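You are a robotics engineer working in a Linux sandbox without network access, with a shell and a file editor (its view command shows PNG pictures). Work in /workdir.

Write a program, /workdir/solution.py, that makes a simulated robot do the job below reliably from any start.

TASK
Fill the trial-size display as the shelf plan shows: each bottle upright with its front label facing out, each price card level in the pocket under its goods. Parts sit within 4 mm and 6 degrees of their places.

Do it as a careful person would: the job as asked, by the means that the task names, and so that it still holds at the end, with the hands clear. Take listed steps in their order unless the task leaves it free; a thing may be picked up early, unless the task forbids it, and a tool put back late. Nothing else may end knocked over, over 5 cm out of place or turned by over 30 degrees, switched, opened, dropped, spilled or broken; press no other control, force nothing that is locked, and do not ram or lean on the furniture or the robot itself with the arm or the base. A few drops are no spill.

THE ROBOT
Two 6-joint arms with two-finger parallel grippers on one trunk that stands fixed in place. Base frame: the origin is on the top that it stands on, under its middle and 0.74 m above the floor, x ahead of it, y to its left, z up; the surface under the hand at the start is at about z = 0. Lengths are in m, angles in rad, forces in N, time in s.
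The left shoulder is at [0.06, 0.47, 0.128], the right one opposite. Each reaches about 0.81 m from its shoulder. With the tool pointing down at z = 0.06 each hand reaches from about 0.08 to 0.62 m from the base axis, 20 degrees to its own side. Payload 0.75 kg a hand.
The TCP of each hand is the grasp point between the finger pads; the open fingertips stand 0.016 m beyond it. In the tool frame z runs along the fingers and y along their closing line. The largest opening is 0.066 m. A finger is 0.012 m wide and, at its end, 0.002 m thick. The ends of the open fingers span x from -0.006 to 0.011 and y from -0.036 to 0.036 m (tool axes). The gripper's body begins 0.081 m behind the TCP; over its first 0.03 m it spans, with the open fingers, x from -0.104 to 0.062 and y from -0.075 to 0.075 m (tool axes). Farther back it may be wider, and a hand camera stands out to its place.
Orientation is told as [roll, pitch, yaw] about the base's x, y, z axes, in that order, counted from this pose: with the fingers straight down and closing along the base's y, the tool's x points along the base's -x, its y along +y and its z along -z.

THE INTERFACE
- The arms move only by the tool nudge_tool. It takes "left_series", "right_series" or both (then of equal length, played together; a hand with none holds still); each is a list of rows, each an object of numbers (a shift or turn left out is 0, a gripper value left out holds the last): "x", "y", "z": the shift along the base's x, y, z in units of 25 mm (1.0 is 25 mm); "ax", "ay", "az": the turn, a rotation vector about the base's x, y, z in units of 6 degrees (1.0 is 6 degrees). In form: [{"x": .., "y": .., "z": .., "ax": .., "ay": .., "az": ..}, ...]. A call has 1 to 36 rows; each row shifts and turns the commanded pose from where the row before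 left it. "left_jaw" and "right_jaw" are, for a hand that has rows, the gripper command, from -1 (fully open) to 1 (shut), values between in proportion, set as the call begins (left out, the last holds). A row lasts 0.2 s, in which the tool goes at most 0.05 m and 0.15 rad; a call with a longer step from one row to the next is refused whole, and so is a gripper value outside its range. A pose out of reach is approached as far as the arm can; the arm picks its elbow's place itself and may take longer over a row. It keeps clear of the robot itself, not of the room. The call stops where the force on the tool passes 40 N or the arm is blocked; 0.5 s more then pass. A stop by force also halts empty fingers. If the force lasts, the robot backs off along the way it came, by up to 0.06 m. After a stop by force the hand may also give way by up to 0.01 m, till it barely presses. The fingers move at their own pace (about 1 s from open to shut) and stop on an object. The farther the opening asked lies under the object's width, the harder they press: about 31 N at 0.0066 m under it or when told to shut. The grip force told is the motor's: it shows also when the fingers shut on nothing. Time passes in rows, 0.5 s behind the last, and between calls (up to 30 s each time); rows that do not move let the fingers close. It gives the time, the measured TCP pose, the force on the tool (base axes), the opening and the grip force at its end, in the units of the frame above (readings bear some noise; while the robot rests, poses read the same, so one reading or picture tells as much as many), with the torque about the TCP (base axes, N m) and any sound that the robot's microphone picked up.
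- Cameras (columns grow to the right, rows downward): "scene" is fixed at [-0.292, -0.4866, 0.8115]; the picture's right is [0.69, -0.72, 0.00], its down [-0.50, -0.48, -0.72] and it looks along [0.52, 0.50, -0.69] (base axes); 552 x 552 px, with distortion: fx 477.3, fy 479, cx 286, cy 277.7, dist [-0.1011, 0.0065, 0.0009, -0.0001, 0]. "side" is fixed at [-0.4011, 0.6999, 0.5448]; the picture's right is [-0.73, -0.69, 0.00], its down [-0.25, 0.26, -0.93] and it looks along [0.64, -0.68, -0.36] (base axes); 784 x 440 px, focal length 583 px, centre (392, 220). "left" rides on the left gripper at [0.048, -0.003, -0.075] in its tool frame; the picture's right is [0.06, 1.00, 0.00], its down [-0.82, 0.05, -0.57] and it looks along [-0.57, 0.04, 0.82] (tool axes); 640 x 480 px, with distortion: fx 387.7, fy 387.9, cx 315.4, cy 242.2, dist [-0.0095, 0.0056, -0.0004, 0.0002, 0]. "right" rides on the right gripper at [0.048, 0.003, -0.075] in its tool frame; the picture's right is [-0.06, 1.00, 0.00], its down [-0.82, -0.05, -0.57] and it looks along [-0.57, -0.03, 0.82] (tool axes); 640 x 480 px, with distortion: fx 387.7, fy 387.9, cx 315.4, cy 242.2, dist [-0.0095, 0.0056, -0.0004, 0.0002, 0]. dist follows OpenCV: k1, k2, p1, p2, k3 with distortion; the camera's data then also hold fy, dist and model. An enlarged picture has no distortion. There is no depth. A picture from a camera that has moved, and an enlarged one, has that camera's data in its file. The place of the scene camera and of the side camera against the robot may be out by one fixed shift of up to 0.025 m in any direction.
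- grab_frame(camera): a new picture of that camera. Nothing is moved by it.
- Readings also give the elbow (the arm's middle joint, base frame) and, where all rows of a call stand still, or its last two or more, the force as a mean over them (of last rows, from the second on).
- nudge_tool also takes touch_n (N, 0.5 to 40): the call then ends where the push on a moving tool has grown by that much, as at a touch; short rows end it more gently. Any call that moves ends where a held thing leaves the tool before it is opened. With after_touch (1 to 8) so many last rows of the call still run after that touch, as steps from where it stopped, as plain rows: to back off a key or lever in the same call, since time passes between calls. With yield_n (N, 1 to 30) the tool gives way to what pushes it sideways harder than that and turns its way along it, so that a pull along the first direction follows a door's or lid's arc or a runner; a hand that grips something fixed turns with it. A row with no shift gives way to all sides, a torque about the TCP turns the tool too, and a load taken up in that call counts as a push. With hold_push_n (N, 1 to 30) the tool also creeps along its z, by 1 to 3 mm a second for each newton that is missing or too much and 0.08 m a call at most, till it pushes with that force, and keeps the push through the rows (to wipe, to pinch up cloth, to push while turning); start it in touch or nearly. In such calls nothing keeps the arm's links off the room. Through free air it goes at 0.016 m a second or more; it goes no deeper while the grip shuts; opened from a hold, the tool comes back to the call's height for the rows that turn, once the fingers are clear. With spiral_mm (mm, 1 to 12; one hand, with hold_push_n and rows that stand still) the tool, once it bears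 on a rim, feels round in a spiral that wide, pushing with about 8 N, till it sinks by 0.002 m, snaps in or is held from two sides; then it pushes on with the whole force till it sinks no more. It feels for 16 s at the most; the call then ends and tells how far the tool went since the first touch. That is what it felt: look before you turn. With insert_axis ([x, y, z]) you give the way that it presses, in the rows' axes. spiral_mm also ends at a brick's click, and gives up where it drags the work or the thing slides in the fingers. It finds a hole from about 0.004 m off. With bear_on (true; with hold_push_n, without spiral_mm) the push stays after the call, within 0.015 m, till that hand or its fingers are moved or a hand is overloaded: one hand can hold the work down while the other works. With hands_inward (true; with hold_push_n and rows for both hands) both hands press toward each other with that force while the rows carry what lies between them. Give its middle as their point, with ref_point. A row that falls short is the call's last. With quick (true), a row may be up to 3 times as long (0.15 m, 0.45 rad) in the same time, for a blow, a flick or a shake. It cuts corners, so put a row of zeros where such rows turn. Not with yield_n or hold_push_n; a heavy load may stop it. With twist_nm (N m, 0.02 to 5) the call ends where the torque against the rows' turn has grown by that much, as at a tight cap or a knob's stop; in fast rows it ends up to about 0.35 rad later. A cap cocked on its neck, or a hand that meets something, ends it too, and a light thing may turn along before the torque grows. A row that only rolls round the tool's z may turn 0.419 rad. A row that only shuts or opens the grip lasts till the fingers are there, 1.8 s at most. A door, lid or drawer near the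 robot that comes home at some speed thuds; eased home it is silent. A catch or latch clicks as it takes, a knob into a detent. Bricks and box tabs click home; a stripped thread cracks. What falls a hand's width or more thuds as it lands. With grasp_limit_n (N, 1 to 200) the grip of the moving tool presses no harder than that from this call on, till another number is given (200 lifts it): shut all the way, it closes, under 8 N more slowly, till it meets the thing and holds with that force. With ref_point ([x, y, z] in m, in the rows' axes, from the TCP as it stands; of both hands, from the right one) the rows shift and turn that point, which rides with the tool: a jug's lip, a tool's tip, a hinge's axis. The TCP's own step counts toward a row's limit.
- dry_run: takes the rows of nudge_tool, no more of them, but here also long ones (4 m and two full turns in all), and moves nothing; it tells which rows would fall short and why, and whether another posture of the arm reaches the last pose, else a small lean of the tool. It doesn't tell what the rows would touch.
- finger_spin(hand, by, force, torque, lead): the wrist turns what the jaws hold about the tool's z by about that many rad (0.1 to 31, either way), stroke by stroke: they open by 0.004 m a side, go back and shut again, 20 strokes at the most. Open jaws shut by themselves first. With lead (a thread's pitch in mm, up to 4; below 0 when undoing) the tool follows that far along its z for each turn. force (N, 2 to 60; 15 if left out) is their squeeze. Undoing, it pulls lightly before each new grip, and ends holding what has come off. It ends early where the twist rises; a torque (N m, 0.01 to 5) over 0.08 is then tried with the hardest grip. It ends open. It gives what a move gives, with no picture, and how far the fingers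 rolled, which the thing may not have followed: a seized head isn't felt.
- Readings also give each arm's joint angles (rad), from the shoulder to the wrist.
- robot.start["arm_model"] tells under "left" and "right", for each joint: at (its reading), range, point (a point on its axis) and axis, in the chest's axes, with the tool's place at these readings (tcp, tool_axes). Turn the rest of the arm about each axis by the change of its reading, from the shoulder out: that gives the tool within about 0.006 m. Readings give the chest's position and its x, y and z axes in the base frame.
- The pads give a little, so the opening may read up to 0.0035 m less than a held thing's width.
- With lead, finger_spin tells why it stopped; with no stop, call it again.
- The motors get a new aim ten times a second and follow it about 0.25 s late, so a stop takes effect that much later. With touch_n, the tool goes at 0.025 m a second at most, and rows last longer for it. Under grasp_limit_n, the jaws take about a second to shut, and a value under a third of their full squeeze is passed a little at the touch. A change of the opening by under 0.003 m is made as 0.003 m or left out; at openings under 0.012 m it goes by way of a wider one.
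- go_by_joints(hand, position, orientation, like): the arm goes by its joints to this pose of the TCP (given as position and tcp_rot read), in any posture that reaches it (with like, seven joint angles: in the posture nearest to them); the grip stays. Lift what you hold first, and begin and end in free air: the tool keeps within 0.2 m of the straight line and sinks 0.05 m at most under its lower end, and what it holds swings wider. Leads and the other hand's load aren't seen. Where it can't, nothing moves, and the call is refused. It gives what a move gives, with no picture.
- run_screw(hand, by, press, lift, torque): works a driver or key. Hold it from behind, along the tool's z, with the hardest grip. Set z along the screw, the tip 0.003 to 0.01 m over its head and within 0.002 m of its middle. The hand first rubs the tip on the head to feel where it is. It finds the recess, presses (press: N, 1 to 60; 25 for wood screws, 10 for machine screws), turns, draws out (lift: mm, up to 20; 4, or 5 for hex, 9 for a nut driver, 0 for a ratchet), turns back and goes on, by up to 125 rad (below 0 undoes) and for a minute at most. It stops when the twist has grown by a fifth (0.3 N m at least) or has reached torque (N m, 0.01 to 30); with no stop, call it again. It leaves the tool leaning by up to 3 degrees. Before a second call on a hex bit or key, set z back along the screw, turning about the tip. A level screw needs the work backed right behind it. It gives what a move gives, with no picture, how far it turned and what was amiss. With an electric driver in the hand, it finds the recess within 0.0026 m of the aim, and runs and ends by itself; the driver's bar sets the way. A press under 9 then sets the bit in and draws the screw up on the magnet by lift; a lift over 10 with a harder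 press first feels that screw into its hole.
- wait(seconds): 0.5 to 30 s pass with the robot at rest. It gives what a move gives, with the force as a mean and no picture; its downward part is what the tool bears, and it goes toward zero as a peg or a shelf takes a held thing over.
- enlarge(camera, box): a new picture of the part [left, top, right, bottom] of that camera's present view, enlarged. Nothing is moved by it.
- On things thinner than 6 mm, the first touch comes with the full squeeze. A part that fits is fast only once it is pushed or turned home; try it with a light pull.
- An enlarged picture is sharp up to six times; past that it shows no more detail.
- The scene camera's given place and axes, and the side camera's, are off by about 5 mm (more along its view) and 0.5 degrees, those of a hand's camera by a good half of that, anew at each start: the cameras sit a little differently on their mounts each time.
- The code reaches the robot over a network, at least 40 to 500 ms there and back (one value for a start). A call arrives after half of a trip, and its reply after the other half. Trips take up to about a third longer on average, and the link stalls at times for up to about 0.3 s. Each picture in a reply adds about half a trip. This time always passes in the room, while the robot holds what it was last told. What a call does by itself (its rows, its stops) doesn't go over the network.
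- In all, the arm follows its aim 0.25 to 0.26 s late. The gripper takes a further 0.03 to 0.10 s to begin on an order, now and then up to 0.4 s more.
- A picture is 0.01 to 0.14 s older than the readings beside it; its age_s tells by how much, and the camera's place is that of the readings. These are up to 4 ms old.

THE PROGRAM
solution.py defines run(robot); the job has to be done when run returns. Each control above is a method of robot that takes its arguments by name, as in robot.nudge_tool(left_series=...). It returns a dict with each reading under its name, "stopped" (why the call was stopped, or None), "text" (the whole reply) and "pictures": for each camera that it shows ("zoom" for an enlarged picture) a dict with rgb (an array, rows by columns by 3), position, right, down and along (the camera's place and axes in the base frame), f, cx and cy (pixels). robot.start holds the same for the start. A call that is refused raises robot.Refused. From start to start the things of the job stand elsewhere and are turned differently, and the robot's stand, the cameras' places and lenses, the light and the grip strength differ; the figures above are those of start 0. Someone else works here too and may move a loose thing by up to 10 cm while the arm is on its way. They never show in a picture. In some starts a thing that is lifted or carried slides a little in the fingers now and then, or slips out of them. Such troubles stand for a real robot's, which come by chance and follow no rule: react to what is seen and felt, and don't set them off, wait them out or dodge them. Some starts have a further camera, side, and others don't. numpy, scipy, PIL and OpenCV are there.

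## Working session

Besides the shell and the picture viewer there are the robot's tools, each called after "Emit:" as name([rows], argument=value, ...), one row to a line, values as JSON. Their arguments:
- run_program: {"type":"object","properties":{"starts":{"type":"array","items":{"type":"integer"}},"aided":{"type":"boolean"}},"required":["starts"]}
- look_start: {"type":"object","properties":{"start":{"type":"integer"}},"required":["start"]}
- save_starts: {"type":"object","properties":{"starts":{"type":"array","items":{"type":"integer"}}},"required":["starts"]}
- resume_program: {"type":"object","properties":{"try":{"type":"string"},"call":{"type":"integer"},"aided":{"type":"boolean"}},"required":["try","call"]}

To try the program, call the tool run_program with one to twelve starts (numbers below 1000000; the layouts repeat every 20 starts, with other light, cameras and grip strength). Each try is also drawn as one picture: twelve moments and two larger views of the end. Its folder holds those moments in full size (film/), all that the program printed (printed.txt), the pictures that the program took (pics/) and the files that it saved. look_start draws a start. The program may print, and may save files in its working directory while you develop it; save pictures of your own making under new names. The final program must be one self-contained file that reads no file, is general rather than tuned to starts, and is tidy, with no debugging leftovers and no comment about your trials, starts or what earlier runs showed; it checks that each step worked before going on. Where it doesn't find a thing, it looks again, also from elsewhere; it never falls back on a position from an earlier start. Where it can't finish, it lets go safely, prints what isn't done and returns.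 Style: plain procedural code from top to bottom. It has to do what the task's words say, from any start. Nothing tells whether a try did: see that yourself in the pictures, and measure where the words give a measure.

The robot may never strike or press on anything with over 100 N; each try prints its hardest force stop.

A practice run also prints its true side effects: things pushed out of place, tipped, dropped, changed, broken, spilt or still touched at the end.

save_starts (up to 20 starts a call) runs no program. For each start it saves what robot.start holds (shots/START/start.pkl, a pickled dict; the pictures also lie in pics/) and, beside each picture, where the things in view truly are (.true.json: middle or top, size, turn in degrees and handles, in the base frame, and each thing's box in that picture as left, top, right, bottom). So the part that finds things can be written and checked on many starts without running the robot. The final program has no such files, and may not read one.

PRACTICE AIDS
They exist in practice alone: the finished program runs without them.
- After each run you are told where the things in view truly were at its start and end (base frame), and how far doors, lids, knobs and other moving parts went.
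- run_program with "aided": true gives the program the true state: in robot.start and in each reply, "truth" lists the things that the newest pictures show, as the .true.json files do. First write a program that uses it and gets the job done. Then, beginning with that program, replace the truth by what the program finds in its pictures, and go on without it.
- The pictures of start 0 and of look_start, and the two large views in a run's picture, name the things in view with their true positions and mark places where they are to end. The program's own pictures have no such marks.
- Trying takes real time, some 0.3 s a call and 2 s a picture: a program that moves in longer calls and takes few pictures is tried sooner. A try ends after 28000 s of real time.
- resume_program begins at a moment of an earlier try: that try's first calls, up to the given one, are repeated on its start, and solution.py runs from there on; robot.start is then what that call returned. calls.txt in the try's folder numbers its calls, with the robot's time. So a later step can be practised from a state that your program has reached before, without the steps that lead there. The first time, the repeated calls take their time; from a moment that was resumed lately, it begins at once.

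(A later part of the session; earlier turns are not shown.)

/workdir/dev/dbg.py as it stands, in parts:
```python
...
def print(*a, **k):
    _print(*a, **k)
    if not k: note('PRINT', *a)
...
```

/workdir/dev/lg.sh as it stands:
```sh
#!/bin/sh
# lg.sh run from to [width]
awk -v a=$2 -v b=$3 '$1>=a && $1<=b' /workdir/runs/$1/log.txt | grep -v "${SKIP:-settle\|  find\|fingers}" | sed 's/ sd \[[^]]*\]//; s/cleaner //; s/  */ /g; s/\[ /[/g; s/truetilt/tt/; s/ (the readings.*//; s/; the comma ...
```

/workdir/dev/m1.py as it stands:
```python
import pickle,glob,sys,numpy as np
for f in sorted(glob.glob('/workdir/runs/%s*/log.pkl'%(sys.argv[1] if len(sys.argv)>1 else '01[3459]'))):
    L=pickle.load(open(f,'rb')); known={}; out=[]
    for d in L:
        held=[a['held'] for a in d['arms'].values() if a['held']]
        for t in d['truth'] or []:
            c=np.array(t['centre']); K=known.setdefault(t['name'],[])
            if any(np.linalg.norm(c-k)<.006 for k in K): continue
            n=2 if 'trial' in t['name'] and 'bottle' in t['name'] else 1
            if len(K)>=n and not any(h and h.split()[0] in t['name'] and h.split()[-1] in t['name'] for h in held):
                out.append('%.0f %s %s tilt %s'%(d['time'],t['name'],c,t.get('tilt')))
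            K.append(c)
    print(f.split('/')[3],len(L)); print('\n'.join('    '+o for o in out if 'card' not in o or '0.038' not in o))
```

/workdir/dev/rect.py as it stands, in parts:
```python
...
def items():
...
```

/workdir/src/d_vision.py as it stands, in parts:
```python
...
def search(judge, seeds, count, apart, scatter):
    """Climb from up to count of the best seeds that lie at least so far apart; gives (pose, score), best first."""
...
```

Emit:
run_program(starts=[121,124,126,128,129,130,131,133], aided=true)

```text
start 121: the program ran to its end; ended at 2184 s after 1133 calls; force stops 0; side effects: none; picture: runs/021_start121/film.png
truly, at the start (base frame, m): trial floor cleaner bottle middle [0.192, -0.292, 0.073], turned -101.0 degrees; trial floor cleaner bottle middle [0.394, 0.212, 0.073], turned 22.0 degrees; trial floor cleaner price card middle [0.202, -0.066, 0.031], turned -90.0 degrees; trial disinfectant bottle middle [0.108, 0.243, 0.066], turned 17.0 degrees; trial disinfectant bottle middle [0.472, -0.315, 0.066], turned -165.0 degrees; trial disinfectant price card middle [0.202, 0.118, 0.031], turned -90.0 degrees; trial toilet cleaner bottle middle [0.361, -0.278, 0.075], turned -111.0 degrees; trial toilet cleaner bottle middle [0.294, 0.242, 0.075], turned -68.0 degrees; trial toilet cleaner price card middle [0.202, -0.158, 0.031], turned -90.0 degrees; trial bathroom cleaner bottle middle [0.298, -0.292, 0.073], turned 87.0 degrees; trial bathroom cleaner bottle middle [0.55, 0.26, 0.073], turned -98.0 degrees; trial bathroom cleaner price card middle [0.202, 0.026, 0.031], turned -90.0 degrees; lavender tester bottle middle [0.3, -0.455, 0.046], turned -78.0 degrees; sandal tester bottle middle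 [0.22, -0.455, 0.046], turned -82.0 degrees; lime tester bottle middle [0.38, -0.455, 0.046], turned -110.0 degrees; orange spray cap middle [0.295, -0.53, 0.013], turned -90.0 degrees
truly, at the end (base frame, m): trial floor cleaner bottle middle [0.33, 0.117, 0.115], turned -90.0 degrees; trial floor cleaner bottle middle [0.397, 0.114, 0.145], turned -90.0 degrees; trial floor cleaner price card middle [0.28, 0.117, 0.038], turned -91.0 degrees; trial disinfectant bottle middle [0.398, 0.024, 0.138], turned -90.0 degrees; trial disinfectant bottle middle [0.329, 0.025, 0.108], turned -90.0 degrees; trial disinfectant price card middle [0.281, 0.026, 0.038], turned -90.0 degrees; trial toilet cleaner bottle middle [0.399, -0.065, 0.147], turned -90.0 degrees; trial toilet cleaner bottle middle [0.331, -0.065, 0.117], turned -90.0 degrees; trial toilet cleaner price card middle [0.28, -0.065, 0.038], turned -90.0 degrees; trial bathroom cleaner bottle middle [0.398, -0.154, 0.145], turned -90.0 degrees; trial bathroom cleaner bottle middle [0.331, -0.154, 0.115], turned -90.0 degrees; trial bathroom cleaner price card middle [0.28, -0.155, 0.038], turned -90.0 degrees; sandal tester bottle middle [0.22, -0.455, 0.046], turned -82.0 degrees; green spray cap middle [0.235, -0.53, 0.013], turned -90.0 degrees; lavender tester bottle middle [0.3, -0.455, 0.046], turned -78.0 degrees; orange spray cap middle [0.295, -0.53, 0.013], turned -90.0 degrees
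mem 404 cpu 172 pics 400 calls 1133 time 2182.7

start 124: the program ran to its end; ended at 1828 s after 1046 calls; force stops 0; side effects: none; picture: runs/021_start124/film.png
truly, at the start (base frame, m): trial floor cleaner bottle middle [0.119, -0.234, 0.073], turned -85.0 degrees; trial floor cleaner bottle middle [0.375, 0.241, 0.073], turned 174.0 degrees; trial floor cleaner price card middle [0.202, -0.066, 0.031], turned -90.0 degrees; trial disinfectant bottle middle [0.103, 0.201, 0.066], turned 72.0 degrees; trial disinfectant bottle middle [0.49, -0.324, 0.066], turned -171.0 degrees; trial disinfectant price card middle [0.202, 0.118, 0.031], turned -90.0 degrees; trial toilet cleaner bottle middle [0.385, -0.275, 0.075], turned -161.0 degrees; trial toilet cleaner bottle middle [0.285, 0.304, 0.075], turned -58.0 degrees; trial toilet cleaner price card middle [0.202, -0.158, 0.031], turned -90.0 degrees; trial bathroom cleaner bottle middle [0.206, -0.265, 0.073], turned 103.0 degrees; trial bathroom cleaner bottle middle [0.542, 0.262, 0.073], turned -151.0 degrees; trial bathroom cleaner price card middle [0.202, 0.026, 0.031], turned -90.0 degrees; lavender tester bottle middle [0.3, -0.455, 0.046], turned -78.0 degrees; lime tester bottle middle [0.38, -0.455, 0.046], turned -110.0 degrees; sandal tester bottle middle [0.22, -0.455, 0.046], turned -82.0 degrees; purple spray cap middle [0.355, -0.53, 0.013], turned -90.0 degrees
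truly, at the end (base frame, m): trial floor cleaner bottle middle [0.33, 0.116, 0.115], turned -90.0 degrees; trial floor cleaner bottle middle [0.398, 0.114, 0.145], turned -90.0 degrees; trial floor cleaner price card middle [0.28, 0.116, 0.038], turned -90.0 degrees; trial disinfectant bottle middle [0.399, 0.024, 0.138], turned -90.0 degrees; trial disinfectant bottle middle [0.331, 0.026, 0.108], turned -90.0 degrees; trial disinfectant price card middle [0.28, 0.024, 0.038], turned -90.0 degrees; trial toilet cleaner bottle middle [0.397, -0.065, 0.147], turned -89.0 degrees; trial toilet cleaner bottle middle [0.33, -0.065, 0.117], turned -89.0 degrees; trial toilet cleaner price card middle [0.281, -0.065, 0.038], turned -90.0 degrees; trial bathroom cleaner bottle middle [0.398, -0.155, 0.145], turned -90.0 degrees; trial bathroom cleaner bottle middle [0.33, -0.155, 0.115], turned -90.0 degrees; trial bathroom cleaner price card middle [0.281, -0.155, 0.038], turned -90.0 degrees; sandal tester bottle middle [0.22, -0.455, 0.046], turned -82.0 degrees; green spray cap middle [0.235, -0.53, 0.013], turned -90.0 degrees; lavender tester bottle middle [0.3, -0.455, 0.046], turned -78.0 degrees; orange spray cap middle [0.295, -0.53, 0.013], turned -90.0 degrees
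mem 351 cpu 126 pics 361 calls 1046 time 1827.2

start 126: the program ran to its end; ended at 1908 s after 1177 calls; force stops 0; side effects: none; picture: runs/021_start126/film.png
truly, at the start (base frame, m): trial floor cleaner bottle middle [0.14, -0.246, 0.073], turned -41.0 degrees; trial floor cleaner bottle middle [0.388, 0.293, 0.073], turned 52.0 degrees; trial floor cleaner price card middle [0.202, -0.066, 0.031], turned -90.0 degrees; trial disinfectant bottle middle [0.162, 0.273, 0.066], turned -109.0 degrees; trial disinfectant bottle middle [0.433, -0.352, 0.066], turned -133.0 degrees; trial disinfectant price card middle [0.202, 0.118, 0.031], turned -90.0 degrees; trial toilet cleaner bottle middle [0.385, -0.262, 0.075], turned -133.0 degrees; trial toilet cleaner bottle middle [0.3, 0.212, 0.075], turned -102.0 degrees; trial toilet cleaner price card middle [0.202, -0.158, 0.031], turned -90.0 degrees; trial bathroom cleaner bottle middle [0.29, -0.321, 0.073], turned 97.0 degrees; trial bathroom cleaner bottle middle [0.421, 0.21, 0.073], turned -118.0 degrees; trial bathroom cleaner price card middle [0.202, 0.026, 0.031], turned -90.0 degrees; lavender tester bottle middle [0.3, -0.455, 0.046], turned -78.0 degrees; lime tester bottle middle [0.38, -0.455, 0.046], turned -110.0 degrees; sandal tester bottle middle [0.22, -0.455, 0.046], turned -82.0 degrees; orange spray cap middle [0.295, -0.53, 0.013], turned -90.0 degrees
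truly, at the end (base frame, m): trial floor cleaner bottle middle [0.33, 0.116, 0.115], turned -90.0 degrees; trial floor cleaner bottle middle [0.398, 0.115, 0.145], turned -90.0 degrees; trial floor cleaner price card middle [0.281, 0.116, 0.038], turned -90.0 degrees; trial disinfectant bottle middle [0.398, 0.024, 0.138], turned -89.0 degrees; trial disinfectant bottle middle [0.329, 0.027, 0.108], turned -89.0 degrees; trial disinfectant price card middle [0.281, 0.026, 0.038], turned -90.0 degrees; trial toilet cleaner bottle middle [0.4, -0.063, 0.147], turned -90.0 degrees; trial toilet cleaner bottle middle [0.332, -0.065, 0.117], turned -90.0 degrees; trial toilet cleaner price card middle [0.28, -0.066, 0.038], turned -90.0 degrees; trial bathroom cleaner bottle middle [0.398, -0.155, 0.145], turned -90.0 degrees; trial bathroom cleaner bottle middle [0.331, -0.154, 0.115], turned -90.0 degrees; trial bathroom cleaner price card middle [0.281, -0.154, 0.038], turned -90.0 degrees; sandal tester bottle middle [0.22, -0.455, 0.046], turned -82.0 degrees; green spray cap middle [0.235, -0.53, 0.013], turned -90.0 degrees; lavender tester bottle middle [0.3, -0.455, 0.046], turned -78.0 degrees; orange spray cap middle [0.295, -0.53, 0.013], turned -90.0 degrees
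mem 363 cpu 118 pics 407 calls 1177 time 1907.3

start 128: the program ran to its end; ended at 1946 s after 977 calls; force stops 0; side effects: none; picture: runs/021_start128/film.png
truly, at the start (base frame, m): trial floor cleaner bottle middle [0.195, -0.219, 0.073], turned -56.0 degrees; trial floor cleaner bottle middle [0.385, 0.378, 0.073], turned 62.0 degrees; trial floor cleaner price card middle [0.202, 0.034, 0.031], turned -90.0 degrees; trial disinfectant bottle middle [0.235, 0.371, 0.066], turned 23.0 degrees; trial disinfectant bottle middle [0.515, -0.199, 0.066], turned -128.0 degrees; trial disinfectant price card middle [0.202, 0.218, 0.031], turned -90.0 degrees; trial toilet cleaner bottle middle [0.365, -0.191, 0.075], turned -109.0 degrees; trial toilet cleaner bottle middle [0.31, 0.336, 0.075], turned -70.0 degrees; trial toilet cleaner price card middle [0.202, -0.058, 0.031], turned -90.0 degrees; trial bathroom cleaner bottle middle [0.276, -0.232, 0.073], turned 95.0 degrees; trial bathroom cleaner bottle middle [0.569, 0.342, 0.073], turned -123.0 degrees; trial bathroom cleaner price card middle [0.202, 0.126, 0.031], turned -90.0 degrees; shelf plan middle [0.578, 0.077, 0.133], turned -89.0 degrees; lavender tester bottle middle [0.3, -0.355, 0.046], turned -78.0 degrees; sandal tester bottle middle [0.22, -0.355, 0.046], turned -82.0 degrees; lime tester bottle middle [0.38, -0.355, 0.046], turned -110.0 degrees
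truly, at the end (base frame, m): trial floor cleaner bottle middle [0.33, 0.214, 0.115], turned -90.0 degrees; trial floor cleaner bottle middle [0.397, 0.214, 0.145], turned -90.0 degrees; trial floor cleaner price card middle [0.281, 0.214, 0.038], turned -90.0 degrees; trial disinfectant bottle middle [0.398, 0.125, 0.138], turned -90.0 degrees; trial disinfectant bottle middle [0.33, 0.126, 0.108], turned -89.0 degrees; trial disinfectant price card middle [0.281, 0.125, 0.038], turned -90.0 degrees; trial toilet cleaner bottle middle [0.331, 0.036, 0.117], turned -90.0 degrees; trial toilet cleaner bottle middle [0.398, 0.035, 0.147], turned -90.0 degrees; trial toilet cleaner price card middle [0.281, 0.036, 0.038], turned -90.0 degrees; trial bathroom cleaner bottle middle [0.399, -0.055, 0.145], turned -90.0 degrees; trial bathroom cleaner bottle middle [0.329, -0.055, 0.115], turned -90.0 degrees; trial bathroom cleaner price card middle [0.28, -0.055, 0.038], turned -90.0 degrees; tester card middle [0.201, -0.61, 0.033], turned -90.0 degrees; sandal tester bottle middle [0.22, -0.355, 0.046], turned -82.0 degrees; green spray cap middle [0.235, -0.43, 0.013], turned -90.0 degrees; orange spray cap middle [0.295, -0.43, 0.013], turned -90.0 degrees
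mem 349 cpu 99 pics 341 calls 977 time 1944.5

start 129: the program ran to its end; ended at 1735 s after 1033 calls; force stops 0; side effects: none; picture: runs/021_start129/film.png
truly, at the start (base frame, m): trial floor cleaner bottle middle [0.153, -0.223, 0.073], turned 18.0 degrees; trial floor cleaner bottle middle [0.372, 0.355, 0.073], turned 72.0 degrees; trial floor cleaner price card middle [0.202, 0.034, 0.031], turned -90.0 degrees; trial disinfectant bottle middle [0.214, 0.391, 0.066], turned 106.0 degrees; trial disinfectant bottle middle [0.499, -0.22, 0.066], turned -163.0 degrees; trial disinfectant price card middle [0.202, 0.218, 0.031], turned -90.0 degrees; trial toilet cleaner bottle middle [0.367, -0.165, 0.075], turned -86.0 degrees; trial toilet cleaner bottle middle [0.302, 0.413, 0.075], turned 80.0 degrees; trial toilet cleaner price card middle [0.202, -0.058, 0.031], turned -90.0 degrees; trial bathroom cleaner bottle middle [0.306, -0.199, 0.073], turned 114.0 degrees; trial bathroom cleaner bottle middle [0.529, 0.374, 0.073], turned -114.0 degrees; trial bathroom cleaner price card middle [0.202, 0.126, 0.031], turned -90.0 degrees; lavender tester bottle middle [0.3, -0.355, 0.046], turned -78.0 degrees; shelf plan middle [0.56, 0.083, 0.133], turned -97.0 degrees; lime tester bottle middle [0.38, -0.355, 0.046], turned -110.0 degrees; sandal tester bottle middle [0.22, -0.355, 0.046], turned -82.0 degrees
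truly, at the end (base frame, m): trial floor cleaner bottle middle [0.331, 0.214, 0.115], turned -90.0 degrees; trial floor cleaner bottle middle [0.398, 0.215, 0.145], turned -90.0 degrees; trial floor cleaner price card middle [0.28, 0.215, 0.038], turned -90.0 degrees; trial disinfectant bottle middle [0.398, 0.125, 0.138], turned -90.0 degrees; trial disinfectant bottle middle [0.329, 0.126, 0.108], turned -91.0 degrees; trial disinfectant price card middle [0.281, 0.125, 0.038], turned -90.0 degrees; trial toilet cleaner bottle middle [0.331, 0.035, 0.117], turned -90.0 degrees; trial toilet cleaner bottle middle [0.4, 0.035, 0.147], turned -90.0 degrees; trial toilet cleaner price card middle [0.28, 0.036, 0.038], turned -90.0 degrees; trial bathroom cleaner bottle middle [0.398, -0.055, 0.145], turned -92.0 degrees; trial bathroom cleaner bottle middle [0.33, -0.056, 0.115], turned -91.0 degrees; trial bathroom cleaner price card middle [0.281, -0.055, 0.038], turned -90.0 degrees; tester card middle [0.201, -0.61, 0.033], turned -90.0 degrees; sandal tester bottle middle [0.22, -0.355, 0.046], turned -82.0 degrees; green spray cap middle [0.235, -0.43, 0.013], turned -90.0 degrees; orange spray cap middle [0.295, -0.43, 0.013], turned -90.0 degrees
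pick: the floor cleaner card is not to be seen where it was
mem 344 cpu 108 pics 360 calls 1033 time 1734.7

start 130: the program ran to its end; ended at 1841 s after 1166 calls; force stops 0; side effects: none; picture: runs/021_start130/film.png
truly, at the start (base frame, m): trial floor cleaner bottle middle [0.19, -0.169, 0.073], turned 58.0 degrees; trial floor cleaner bottle middle [0.402, 0.398, 0.073], turned 93.0 degrees; trial floor cleaner price card middle [0.202, 0.034, 0.031], turned -90.0 degrees; trial disinfectant bottle middle [0.159, 0.329, 0.066], turned 59.0 degrees; trial disinfectant bottle middle [0.457, -0.25, 0.066], turned 61.0 degrees; trial disinfectant price card middle [0.202, 0.218, 0.031], turned -90.0 degrees; trial toilet cleaner bottle middle [0.363, -0.159, 0.075], turned 84.0 degrees; trial toilet cleaner bottle middle [0.294, 0.376, 0.075], turned -120.0 degrees; trial toilet cleaner price card middle [0.202, -0.058, 0.031], turned -90.0 degrees; trial bathroom cleaner bottle middle [0.285, -0.192, 0.073], turned 98.0 degrees; trial bathroom cleaner bottle middle [0.475, 0.348, 0.073], turned -153.0 degrees; trial bathroom cleaner price card middle [0.202, 0.126, 0.031], turned -90.0 degrees; shelf plan middle [0.552, 0.07, 0.133], turned -91.0 degrees; sandal tester bottle middle [0.22, -0.355, 0.046], turned -82.0 degrees; lavender tester bottle middle [0.3, -0.355, 0.046], turned -78.0 degrees; lime tester bottle middle [0.38, -0.355, 0.046], turned -110.0 degrees
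truly, at the end (base frame, m): trial floor cleaner bottle middle [0.331, 0.215, 0.115], turned -90.0 degrees; trial floor cleaner bottle middle [0.397, 0.215, 0.145], turned -90.0 degrees; trial floor cleaner price card middle [0.281, 0.215, 0.038], turned -90.0 degrees; trial disinfectant bottle middle [0.399, 0.125, 0.138], turned -90.0 degrees; trial disinfectant bottle middle [0.33, 0.124, 0.108], turned -90.0 degrees; trial disinfectant price card middle [0.28, 0.124, 0.038], turned -90.0 degrees; trial toilet cleaner bottle middle [0.331, 0.035, 0.117], turned -91.0 degrees; trial toilet cleaner bottle middle [0.399, 0.036, 0.147], turned -90.0 degrees; trial toilet cleaner price card middle [0.281, 0.035, 0.038], turned -90.0 degrees; trial bathroom cleaner bottle middle [0.398, -0.056, 0.145], turned -90.0 degrees; trial bathroom cleaner bottle middle [0.329, -0.054, 0.115], turned -90.0 degrees; trial bathroom cleaner price card middle [0.281, -0.055, 0.038], turned -90.0 degrees; tester card middle [0.201, -0.61, 0.033], turned -90.0 degrees; sandal tester bottle middle [0.22, -0.355, 0.046], turned -82.0 degrees; green spray cap middle [0.235, -0.43, 0.013], turned -90.0 degrees; orange spray cap middle [0.295, -0.43, 0.013], turned -90.0 degrees
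mem 347 cpu 119 pics 400 calls 1166 time 1840.4

start 131: the program ran to its end; ended at 2032 s after 924 calls; force stops 0; side effects: none; picture: runs/021_start131/film.png
truly, at the start (base frame, m): trial floor cleaner bottle middle [0.202, -0.206, 0.073], turned 10.0 degrees; trial floor cleaner bottle middle [0.373, 0.388, 0.073], turned 95.0 degrees; trial floor cleaner price card middle [0.202, 0.034, 0.031], turned -90.0 degrees; trial disinfectant bottle middle [0.252, 0.302, 0.066], turned 174.0 degrees; trial disinfectant bottle middle [0.485, -0.206, 0.066], turned 176.0 degrees; trial disinfectant price card middle [0.202, 0.218, 0.031], turned -90.0 degrees; trial toilet cleaner bottle middle [0.373, -0.21, 0.075], turned -104.0 degrees; trial toilet cleaner bottle middle [0.308, 0.388, 0.075], turned -74.0 degrees; trial toilet cleaner price card middle [0.202, -0.058, 0.031], turned -90.0 degrees; trial bathroom cleaner bottle middle [0.294, -0.218, 0.073], turned 85.0 degrees; trial bathroom cleaner bottle middle [0.499, 0.389, 0.073], turned -121.0 degrees; trial bathroom cleaner price card middle [0.202, 0.126, 0.031], turned -90.0 degrees; shelf plan middle [0.565, 0.08, 0.133], turned -90.0 degrees; lavender tester bottle middle [0.3, -0.355, 0.046], turned -78.0 degrees; lime tester bottle middle [0.38, -0.355, 0.046], turned -110.0 degrees; sandal tester bottle middle [0.22, -0.355, 0.046], turned -82.0 degrees
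truly, at the end (base frame, m): trial floor cleaner bottle middle [0.331, 0.215, 0.115], turned -90.0 degrees; trial floor cleaner bottle middle [0.398, 0.214, 0.145], turned -90.0 degrees; trial floor cleaner price card middle [0.28, 0.215, 0.038], turned -90.0 degrees; trial disinfectant bottle middle [0.396, 0.126, 0.138], turned -90.0 degrees; trial disinfectant bottle middle [0.33, 0.127, 0.108], turned -90.0 degrees; trial disinfectant price card middle [0.281, 0.125, 0.038], turned -90.0 degrees; trial toilet cleaner bottle middle [0.331, 0.037, 0.117], turned -90.0 degrees; trial toilet cleaner bottle middle [0.399, 0.036, 0.147], turned -90.0 degrees; trial toilet cleaner price card middle [0.28, 0.035, 0.038], turned -90.0 degrees; trial bathroom cleaner bottle middle [0.398, -0.054, 0.145], turned -90.0 degrees; trial bathroom cleaner bottle middle [0.329, -0.054, 0.115], turned -89.0 degrees; trial bathroom cleaner price card middle [0.281, -0.054, 0.038], turned -90.0 degrees; tester card middle [0.201, -0.61, 0.033], turned -90.0 degrees; green spray cap middle [0.235, -0.43, 0.013], turned -90.0 degrees; sandal tester bottle middle [0.22, -0.355, 0.046], turned -82.0 degrees; orange spray cap middle [0.295, -0.43, 0.013], turned -90.0 degrees
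mem 350 cpu 103 pics 304 calls 924 time 2030.0

start 133: the program ran to its end; ended at 1984 s after 1138 calls; force stops 0; side effects: none; picture: runs/021_start133/film.png
truly, at the start (base frame, m): trial floor cleaner bottle middle [0.123, -0.158, 0.073], turned -16.0 degrees; trial floor cleaner bottle middle [0.4, 0.349, 0.073], turned 68.0 degrees; trial floor cleaner price card middle [0.202, 0.034, 0.031], turned -90.0 degrees; trial disinfectant bottle middle [0.124, 0.305, 0.066], turned 6.0 degrees; trial disinfectant bottle middle [0.467, -0.197, 0.066], turned 180.0 degrees; trial disinfectant price card middle [0.202, 0.218, 0.031], turned -90.0 degrees; trial toilet cleaner bottle middle [0.375, -0.19, 0.075], turned 131.0 degrees; trial toilet cleaner bottle middle [0.288, 0.355, 0.075], turned 76.0 degrees; trial toilet cleaner price card middle [0.202, -0.058, 0.031], turned -90.0 degrees; trial bathroom cleaner bottle middle [0.278, -0.209, 0.073], turned 63.0 degrees; trial bathroom cleaner bottle middle [0.547, 0.357, 0.073], turned -138.0 degrees; trial bathroom cleaner price card middle [0.202, 0.126, 0.031], turned -90.0 degrees; lavender tester bottle middle [0.3, -0.355, 0.046], turned -78.0 degrees; lime tester bottle middle [0.38, -0.355, 0.046], turned -110.0 degrees; sandal tester bottle middle [0.22, -0.355, 0.046], turned -82.0 degrees; shelf plan middle [0.603, 0.08, 0.133], turned -90.0 degrees
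truly, at the end (base frame, m): trial floor cleaner bottle middle [0.331, 0.215, 0.115], turned -90.0 degrees; trial floor cleaner bottle middle [0.399, 0.214, 0.145], turned -91.0 degrees; trial floor cleaner price card middle [0.281, 0.215, 0.038], turned -90.0 degrees; trial disinfectant bottle middle [0.397, 0.125, 0.138], turned -90.0 degrees; trial disinfectant bottle middle [0.33, 0.126, 0.108], turned -90.0 degrees; trial disinfectant price card middle [0.281, 0.124, 0.038], turned -90.0 degrees; trial toilet cleaner bottle middle [0.332, 0.035, 0.117], turned -90.0 degrees; trial toilet cleaner bottle middle [0.398, 0.036, 0.147], turned -90.0 degrees; trial toilet cleaner price card middle [0.28, 0.036, 0.038], turned -90.0 degrees; trial bathroom cleaner bottle middle [0.398, -0.055, 0.145], turned -90.0 degrees; trial bathroom cleaner bottle middle [0.33, -0.057, 0.115], turned -90.0 degrees; trial bathroom cleaner price card middle [0.281, -0.056, 0.038], turned -90.0 degrees; tester card middle [0.201, -0.61, 0.033], turned -90.0 degrees; green spray cap middle [0.235, -0.43, 0.013], turned -90.0 degrees; sandal tester bottle middle [0.22, -0.355, 0.046], turned -82.0 degrees; orange spray cap middle [0.295, -0.43, 0.013], turned -90.0 degrees
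mem 361 cpu 153 pics 409 calls 1138 time 1983.5
```

```bash
cd /workdir; cat > dev/fin.py <<'E'
import re,glob,sys,numpy as np,collections
R=collections.defaultdict(list)
for f in sum([glob.glob('/workdir/runs/%s*/log.txt'%a) for a in sys.argv[1:]],[]):
    for l in open(f):
        m=re.search(r'FINAL (\w+).* (\d) tries (\d+) miss ([\d.]+) \[(.*)\] \((.*)\)',l)
        if m: R[m.group(1),m.group(2)].append([float(a) for a in m.group(5).split()+m.group(6).split(',')+[m.group(4),m.group(3)]])
np.set_printoptions(precision=1,suppress=True,linewidth=200)
for k,r in sorted(R.items(),key=lambda e:e[0][::-1]):
    r=np.array(r); print(k,len(r),'mean',r[:,:2].mean(0),'sd',r[:,:2].std(0),'max %.1f'%np.hypot(*r[:,:2].T).max(),'yaw',abs(r[:,3]).max(),'tilt',r[:,4].max(),'miss %.2f %.2f'%(r[:,5].mean(),r[:,5].max()),'tries',r[:,6].max())
E
python3 dev/fin.py 019 021; grep -n "PRINT\|AGAIN\|STOP\|SOUND" runs/021*/log.txt | grep -v "mem" | cut -c1-150
```

```text
('bathroom', '0') 14 mean [-0.3  0. ] sd [0.5 0.5] max 1.3 yaw 1.0 tilt 2.0 miss 0.23 0.49 tries 1.0
('disinfectant', '0') 14 mean [-0.2 -0.2] sd [0.5 0.7] max 1.3 yaw 0.0 tilt 2.0 miss 0.30 0.46 tries 1.0
('floor', '0') 14 mean [-0.2  0.1] sd [0.5 0.7] max 2.2 yaw 1.0 tilt 2.0 miss 0.24 0.42 tries 2.0
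('toilet', '0') 14 mean [-0.2 -0.1] sd [0.5 0.8] max 1.3 yaw 0.0 tilt 2.0 miss 0.26 0.41 tries 1.0
('bathroom', '1') 14 mean [1.1 0.4] sd [0.9 0.7] max 2.9 yaw 2.0 tilt 0.0 miss 0.34 0.54 tries 2.0
('disinfectant', '1') 14 mean [ 0.6 -0.1] sd [0.7 0.7] max 2.0 yaw 1.0 tilt 0.0 miss 0.29 0.47 tries 10.0
('floor', '1') 14 mean [ 0.8 -0.4] sd [0.7 0.5] max 2.0 yaw 1.0 tilt 0.0 miss 0.26 0.33 tries 1.0
('toilet', '1') 14 mean [1.3 0.6] sd [0.9 0.7] max 3.4 yaw 1.0 tilt 0.0 miss 0.29 0.49 tries 1.0
('bathroom', '2') 14 mean [0.6 0.1] sd [0.8 1. ] max 2.1 yaw 1.0 tilt 0.0 miss 0.30 0.44 tries 3.0
('disinfectant', '2') 14 mean [0.3 0.2] sd [0.8 1.1] max 2.1 yaw 1.0 tilt 0.0 miss 0.32 0.50 tries 4.0
('floor', '2') 14 mean [ 1.  -0.1] sd [0.5 0.9] max 2.1 yaw 1.0 tilt 0.0 miss 0.27 0.38 tries 2.0
('toilet', '2') 14 mean [1.6 0.5] sd [0.8 0.7] max 2.9 yaw 1.0 tilt 0.0 miss 0.28 0.42 tries 2.0
runs/021_start121/log.txt:120:780   AGAIN toilet cleaner bottle
runs/021_start126/log.txt:119:586   AGAIN toilet cleaner bottle
runs/021_start126/log.txt:176:893   AGAIN bathroom cleaner bottle
runs/021_start129/log.txt:22:124 PRINT pick: the floor cleaner card is not to be seen where it was
runs/021_start129/log.txt:23:136   AGAIN floor cleaner card
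runs/021_start129/log.txt:268:1306   AGAIN bathroom cleaner bottle
runs/021_start130/log.txt:129:619   AGAIN bathroom cleaner bottle
runs/021_start133/log.txt:168:896   AGAIN bathroom cleaner bottle
```

```bash
cd /workdir; grep -h "FINAL\|inspect" runs/021_start126/log.txt | sed 's/ sd \[[^]]*\]//; s/cleaner //; s/  */ /g; s/\[ /[/g' | cut -c1-200; grep -A22 "CARRY.*toilet cleaner bottle.*71.2" runs/021_start126/log.txt | grep -v "settle\|fingers" | sed 's/ sd \[[^]]*\]//; s/cleaner //; s/  */ /g; s/\[ /[/g' | cut -c1-210;  SKIP="settle\|fingers" dev/lg.sh 021_start129 100 160 230
```

```text
1902 inspect floor bottle im398-403 score 0.95 q 0.62 col 0.54 front 1.7 at [325.6 117.7 41.4] -0 tilt 0 | err [-0.2 -1. 0.2] yaw -0 truetilt 0 moved [0.1 -0.4 -0.1 -0. 0.2 -0.3] le98/146 ri0/0 sc121/
1902 inspect floor bottle im398-403 score 0.89 q 0.63 col 0.51 front 0.4 at [393.1 117.8 72.2] -0 tilt 0 | err [-0.5 0.1 1.1] yaw -0 truetilt 0 moved [0.1 0.4 -0.1 -0. 0.1 -0.3] le11/23 ri0/0 sc99/138
1902 inspect toilet bottle im398-403 score 0.94 q 0.56 col 0.51 front 1.8 at [326.7 -63.5 41.5] -1 tilt 0 | err [-1.1 -0.9 0.5] yaw -1 truetilt 0 moved [0.2 -0.6 -0. -0.2 0.1 -1.3] le66/121 ri92/132 s
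1902 inspect toilet bottle im398-403 score 0.82 q 0.54 col 0.43 front 0.3 at [396. -61.4 71.7] 0 tilt 0 | err [-0.1 -0.8 0.7] yaw 0 truetilt 0 moved [1.3 0.1 -0.1 -0.2 -0.3 0.3] le31/70 ri7/18 sc82/13
1902 inspect bathroom bottle im398-403 score 0.77 q 0.60 col 0.34 front 1.0 at [394.6 -151.7 72.1] 1 tilt 1 | err [0.8 0. 1. ] yaw 1 truetilt 0 moved [0.3 0.3 0. 0.3 0.1 0.8] le18/40 ri43/87 sc71/131 
1902 inspect bathroom bottle im398-403 score 0.77 q 0.55 col 0.38 front 2.2 at [326.5 -151.6 42. ] 0 tilt 0 | err [-0.2 -0.4 1. ] yaw 0 truetilt 0 moved [0.4 -0.1 0. 0.1 0.3 0.2] le0/0 ri98/170 sc105/
1902 inspect disinfectant bottle im398-403 score 0.83 q 0.62 col 0.65 front 1.8 at [325.4 28.6 41.6] -1 tilt 0 | err [0.2 -1. 0.5] yaw -2 truetilt 0 moved [0.7 -0.4 0. -0. -0.1 -1.3] le84/134 ri4/8 sc
1902 inspect disinfectant bottle im398-403 score 0.82 q 0.68 col 0.66 front 0.4 at [394.7 25.1 71.6] -3 tilt 0 | err [0.7 -1.2 0.5] yaw -4 truetilt 0 moved [0.8 -1.2 -0.2 -0.3 -0. -2.9] le58/85 ri0/0 
1902 inspect disinfectant card im398-403 score 0.68 q 0.51 col 0.18 front 1.0 at [276. 28.7 11.5] 0 tilt 1 | err [-0.7 -0. -0. ] yaw 0 truetilt 0 moved [-0.8 0.2 0.1 0.2 1. 0.2] le226/315 ri89/107 sc1
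1902 inspect bathroom card im398-403 score 0.63 q 0.43 col 0.04 front 1.0 at [275.9 -152. 11.3] 0 tilt 2 | err [-0.2 -0.6 -0.2] yaw 0 truetilt 0 moved [-0.8 -0.1 -0.2 0.2 2.3 0.2] le0/0 ri218/287 sc10
1902 inspect floor card im398-403 score 0.62 q 0.45 col 0.09 front 1.0 at [275.1 118.8 11.4] 0 tilt 3 | err [-0.6 0.2 -0.2] yaw 0 truetilt 1 moved [-1. 0.1 -0.1 0.1 2.1 0.2] le226/318 ri0/0 sc129/323 
1902 inspect toilet card im398-403 score 0.69 q 0.48 col 0.03 front 1.0 at [275.1 -63.9 11.5] -0 tilt 1 | err [-0.4 -0.4 0. ] yaw -0 truetilt 0 moved [-0.8 -0.3 0.1 -0.2 1.6 0. ] le0/0 ri248/308 sc127
1907 FINAL floor 0 tries 1 miss 0.29 [0.2 1. ] (0.038, 0.0, 1)
1907 FINAL floor 1 tries 1 miss 0.29 [0.7 0. ] (0.145, 0.0, 0)
1907 FINAL floor 2 tries 1 miss 0.16 [0.7 1. ] (0.115, 0.0, 0)
1907 FINAL disinfectant 0 tries 1 miss 0.22 [0.2 1. ] (0.038, 0.0, 0)
1907 FINAL disinfectant 1 tries 1 miss 0.41 [0.7 -1. ] (0.138, 1.0, 0)
1907 FINAL disinfectant 2 tries 1 miss 0.40 [-0.3 2. ] (0.108, 1.0, 0)
1907 FINAL toilet 0 tries 1 miss 0.37 [-0.8 -1. ] (0.038, 0.0, 0)
1907 FINAL toilet 1 tries 1 miss 0.48 [2.7 2. ] (0.147, 0.0, 0)
1907 FINAL toilet 2 tries 1 miss 0.36 [2.7 0. ] (0.117, 0.0, 0)
1907 FINAL bathroom 0 tries 1 miss 0.15 [0.2 1. ] (0.038, 0.0, 0)
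1907 FINAL bathroom 1 tries 1 miss 0.33 [0.7 0. ] (0.145, 0.0, 0)
1907 FINAL bathroom 2 tries 2 miss 0.36 [1.7 1. ] (0.115, 0.0, 0)
932 CARRY call 534 toilet bottle right cost 1.3 thick 22 [379.9 -259.3 0. ] -> [393.3 -62.4 71.2] az 45 pitch 15 cpu 0.0
946 locate toilet bottle im175-178 score 0.98 q 0.58 col 0.58 front 1.0 at [379.4 -259.4 -0.1] -44 tilt 0 | err [-1.4 -0. 0.9] yaw -1 truetilt 0 moved [-0.5 -0.1 -0.1 -0.1 0.1 -0.6] ri42/76 sc107/188 le93/141 s
985 held1 toilet bottle im179-182 score 1.06 q 0.63 col 0.59 front 2.6 at [393.9 -60.1 102.3] 0 tilt 1 | err [-1.2 -0.6 1.3] yaw -1 truetilt 1 moved [-1.1 1.9 0.9 0.5 1. 0.1] ri37/72 sc116/175 le105/174 si118/1
985 to go [0.6 2.3 31.1 0.6 0.7 0.1]
1002 held1 toilet bottle im183-186 score 1.05 q 0.60 col 0.63 front 3.0 at [395.1 -61.7 79.6] -0 tilt 0 | err [-1.3 -0.7 0.5] yaw -0 truetilt 1 moved [1.3 0.8 0. 0.2 -0.3 0.1] ri37/72 sc107/172 le98/171 si119/1
1002 to go [1.8 0.7 8.4 0.3 -0.3 -0.2]
1012 held1 toilet bottle im187-190 score 1.05 q 0.60 col 0.62 front 3.0 at [393. -62. 77.6] 0 tilt 0 | err [-1.1 -0.8 0.6] yaw 0 truetilt 0 moved [0.1 0.2 0.5 0.1 -0. 0.1] ri37/74 sc106/172 le96/172 si122/177
1012 to go [-0.3 0.4 6.4 0.2 -0. 0.2]
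1018 held1 toilet bottle im191-194 score 1.03 q 0.59 col 0.60 front 3.0 at [394.6 -60.7 72.2] 0 tilt 0 | err [-0.6 -0.5 1.2] yaw 0 truetilt 0 moved [-0.4 -0.5 0.2 -0.2 0.2 -0.1] ri36/70 sc104/171 le99/171 si116
1018 to go [1.3 1.7 1. 0.1 -0.1 0.2]
1036 held1 toilet bottle im195-198 score 1.05 q 0.60 col 0.63 front 2.9 at [392.3 -63.6 77.6] -0 tilt 0 | err [-0.5 -1.2 0.6] yaw -0 truetilt 0 moved [0.3 0.3 0.4 0.2 -0.1 -0. ] ri36/71 sc107/172 le97/172 si118
1036 to go [-1. -1.2 6.4 0. 0.1 -0.3]
101 CARRY call 29 floor card left cost 3.7 thick 1 [202.2 34.8 3.8] -> [280.6 215.3 11.3] az 90 pitch -7 cpu 0.0
124 locate floor card im11-12 score 0.50 q 0.46 col 0.06 front 1.0 at [201.2 33.7 1.7] 1 tilt 1 | err [-0.5 -0.1 -2.8] yaw 1 tt 2 moved [-1. -1.1 -2.1 -1.3 0.6 0.9] le24/52 sc70/144
124 PRINT pick: the floor card is not to be seen where it was
136 AGAIN floor card
136 locate floor card im13-16 score 0.47 q 0.36 col -0.13 front 1.0 at [198.3 34.2 1.1] -1 tilt 2 | err [-2.6 -0.3 -3.5] yaw -1 tt 2 moved [-3.9 -0.5 -2.7 0.2 2.5 -1.3] sc78/195 ri63/207 le69/206 si32/52
146 locate floor card im13-17 score 0.71 q 0.48 col 0.38 front 1.0 at [201.1 34.5 4.4] 0 tilt 1 | err [-1.1 0.1 -0.1] yaw 0 tt 2 moved [-1.1 -0.2 0.6 0.1 -0.4 0.2] sc88/231 ri10/53 le61/240 si33/52 le196/226
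150 watch fl 0.85/0.2 fl 0.97/0.1 to 0.78/0.8 to 0.81/0.2 ba 0.88/0.2 ba 0.80/0.2 di 0.92/0.1 di 0.77/0.3
150 CARRY call 55 floor card left cost 6.3 thick 1 [201.1 34.5 4.4] -> [280.6 215.3 11.3] az 90 pitch -22 cpu 0.0
```

```bash
cd /workdir; cat > dev/bias.py <<'E'
import re,glob,sys,numpy as np,collections
R=collections.defaultdict(list)
for f in sum([glob.glob('/workdir/runs/%s*/log.txt'%a) for a in sys.argv[1:]],[]):
    for l in open(f):
        m=re.search(r'(held1|locate|inspect) (\w+).* (bottle|card) im.* at \[([^\]]*)\].*err \[([^\]]*)\]',l)
        if m:
            at=[float(a) for a in m.group(4).split()]; e=[float(a) for a in m.group(5).split()]
            if at[2]>8 and at[2]<(80 if m.group(3)=='bottle' else 50) and at[0]>255 and max(map(abs,e))<6: R[m.group(3),m.group(2),m.group(1)].append(e)
np.set_printoptions(precision=2,suppress=True,linewidth=200)
for k,r in sorted(R.items()): r=np.array(r); print(k,len(r),r.mean(0),r.std(0),abs(r).max(0))
E
python3 dev/bias.py 019 021
```

```text
('bottle', 'bathroom', 'held1') 131 [-0.99 -0.03  0.87] [0.62 0.38 0.47] [2.5 1.1 1.8]
('bottle', 'bathroom', 'inspect') 28 [-0.07 -0.19  0.78] [0.36 0.42 0.18] [0.8 1.4 1.1]
('bottle', 'bathroom', 'locate') 30 [-0.62 -0.1   0.7 ] [0.48 0.33 0.3 ] [1.7 0.9 1.2]
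('bottle', 'disinfectant', 'held1') 127 [-0.34 -0.08  0.78] [0.4  0.37 0.36] [1.2 1.1 1.6]
('bottle', 'disinfectant', 'inspect') 28 [-0.04 -0.41  0.55] [0.52 0.5  0.15] [0.9 2.  0.9]
('bottle', 'disinfectant', 'locate') 28 [-0.45 -0.19  0.55] [0.27 0.29 0.15] [1.2 0.7 0.8]
('bottle', 'floor', 'held1') 109 [-0.52  0.08  0.88] [0.42 0.35 0.41] [1.6 0.9 2. ]
('bottle', 'floor', 'inspect') 28 [-0.11  0.21  0.51] [0.33 0.49 0.22] [0.9 1.3 1.1]
('bottle', 'floor', 'locate') 28 [-0.5   0.08  0.59] [0.36 0.38 0.28] [1.  0.7 1.2]
('bottle', 'toilet', 'held1') 120 [-1.06 -0.56  0.43] [0.49 0.39 0.36] [2.3 1.4 1.4]
('bottle', 'toilet', 'inspect') 28 [-0.21 -0.79  0.38] [0.48 0.45 0.2 ] [1.1 1.9 0.8]
('bottle', 'toilet', 'locate') 28 [-0.97 -0.59  0.44] [0.49 0.4  0.21] [2.  1.3 0.9]
('card', 'bathroom', 'held1') 30 [-0.22  0.01  0.03] [0.36 0.33 0.3 ] [1.2 0.8 0.7]
('card', 'bathroom', 'inspect') 14 [ 0.11 -0.32 -0.48] [0.72 0.37 0.55] [2.4 0.8 2.4]
('card', 'bathroom', 'locate') 16 [ 0.11 -0.16 -0.48] [0.84 0.39 0.65] [2.4 0.7 2.4]
('card', 'disinfectant', 'held1') 37 [-0.18 -0.13  0.11] [0.54 0.33 0.41] [1.8 0.8 1. ]
('card', 'disinfectant', 'inspect') 14 [-0.31 -0.2  -0.35] [0.31 0.32 0.18] [0.8 0.7 0.6]
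('card', 'disinfectant', 'locate') 14 [-0.18 -0.29 -0.26] [0.23 0.32 0.14] [0.6 0.8 0.5]
('card', 'floor', 'held1') 30 [-0.16 -0.31  0.18] [0.46 0.36 0.42] [1.2 1.  1.2]
('card', 'floor', 'inspect') 14 [-0.22  0.02 -0.4 ] [0.28 0.34 0.15] [0.6 0.7 0.7]
('card', 'floor', 'locate') 14 [-0.16 -0.26 -0.26] [0.25 0.38 0.12] [0.6 0.9 0.4]
('card', 'toilet', 'held1') 38 [-0.32 -0.03  0.21] [0.39 0.41 0.28] [1.2 0.9 0.7]
('card', 'toilet', 'inspect') 14 [-0.21 -0.13 -0.3 ] [0.25 0.35 0.21] [0.8 0.7 0.6]
('card', 'toilet', 'locate') 14 [-0.18 -0.11 -0.18] [0.17 0.38 0.13] [0.4 0.8 0.3]
```

```bash
cd /workdir; python3 dev/m1.py 021 | grep -v "^$" | tr '\n' ';'; echo; cat > dev/slide.py <<'E'
import re,glob,sys,numpy as np
for f in sorted(sum([glob.glob('/workdir/runs/%s*/log.txt'%a) for a in sys.argv[1:]],[])):
    out=[];first=False
    for l in open(f):
        if 'CARRY' in l: first=True
        m=re.search(r'^(\d+) +held\d+ (\w+).* (bottle|card) im.*moved \[([^\]]*)\]',l)
        if m:
            v=np.array([float(a) for a in m.group(4).split()]); r=np.linalg.norm(v[3:]); s=np.linalg.norm(v[:3])
            if r>3 or s>4.5: out.append('%s %s-%s%s %s'%(m.group(1),m.group(2)[:3],m.group(3)[0],'*' if first else '',np.round(v).astype(int).tolist()))
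            first=False
    print(f.split('/')[3],'; '.join(out)[:420])
E
python3 dev/slide.py 013 015 019 021
```

```text
021_start121 400;    1481 trial floor cleaner bottle [0.33  0.117 0.115] tilt 0;021_start124 361;021_start126 407;021_start128 341;021_start129 360;021_start130 400;021_start131 304;021_start133 409;
013_start1 185 flo-c* [-3, 4, 3, 2, 0, 0]; 1659 bat-c* [-3, 4, 0, 2, 1, 0]
013_start5 3171 toi-b [5, 4, -4, 2, -2, -3]; 3332 bat-b [-1, -4, -3, -2, 1, 0]
015_start100 
015_start102 2881 dis-b* [0, 0, 0, 0, 0, 3]; 3716 dis-b* [0, -1, 2, 0, 0, -5]; 4233 dis-b [-1, 5, 0, 2, 0, 2]
015_start103 
015_start105 626 bat-c [0, 0, -5, 0, 0, 0]; 758 toi-b* [-4, 2, -7, 1, 1, 0]
015_start107 723 flo-c* [0, 1, -8, -1, 0, 0]; 1205 flo-b* [0, -2, 0, -1, 0, -3]
015_start117 340 dis-b* [-21, -38, -96, -45, 23, 1]; 788 flo-c* [1, 4, -6, 0, 0, 0]; 2826 dis-b* [0, 5, -2, 1, -1, -1]; 2841 dis-b [0, 12, 2, 6, 0, -3]; 2862 dis-b [1, -12, -2, -6, -1, -3]; 2884 dis-b [0, 3, 0, 1, 0, 3]
019_start100 
019_start103 
019_start105 1657 bat-b* [1, 0, -6, 0, -1, 0]
019_start112 375 bat-c* [0, -1, -6, -1, 0, 0]; 782 dis-b* [0, 0, -2, 0, 0, 3]
019_start117 960 bat-c* [0, -4, 3, 0, 0, 0]; 1748 dis-b* [1, 0, 2, 0, 0, -3]
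019_start119 
021_start121 
021_start124 
021_start126 
021_start128 
021_start129 
021_start130 366 toi-c* [0, 2, 4, -2, 0, 0]; 703 dis-b* [0, -1, -2, -1, 0, -3]; 1072 flo-b* [0, -2, -1, 0, 0, -4]; 1305 bat-b* [5, -6, -3, -2, -2, 0]
021_start131 
021_start133 
```

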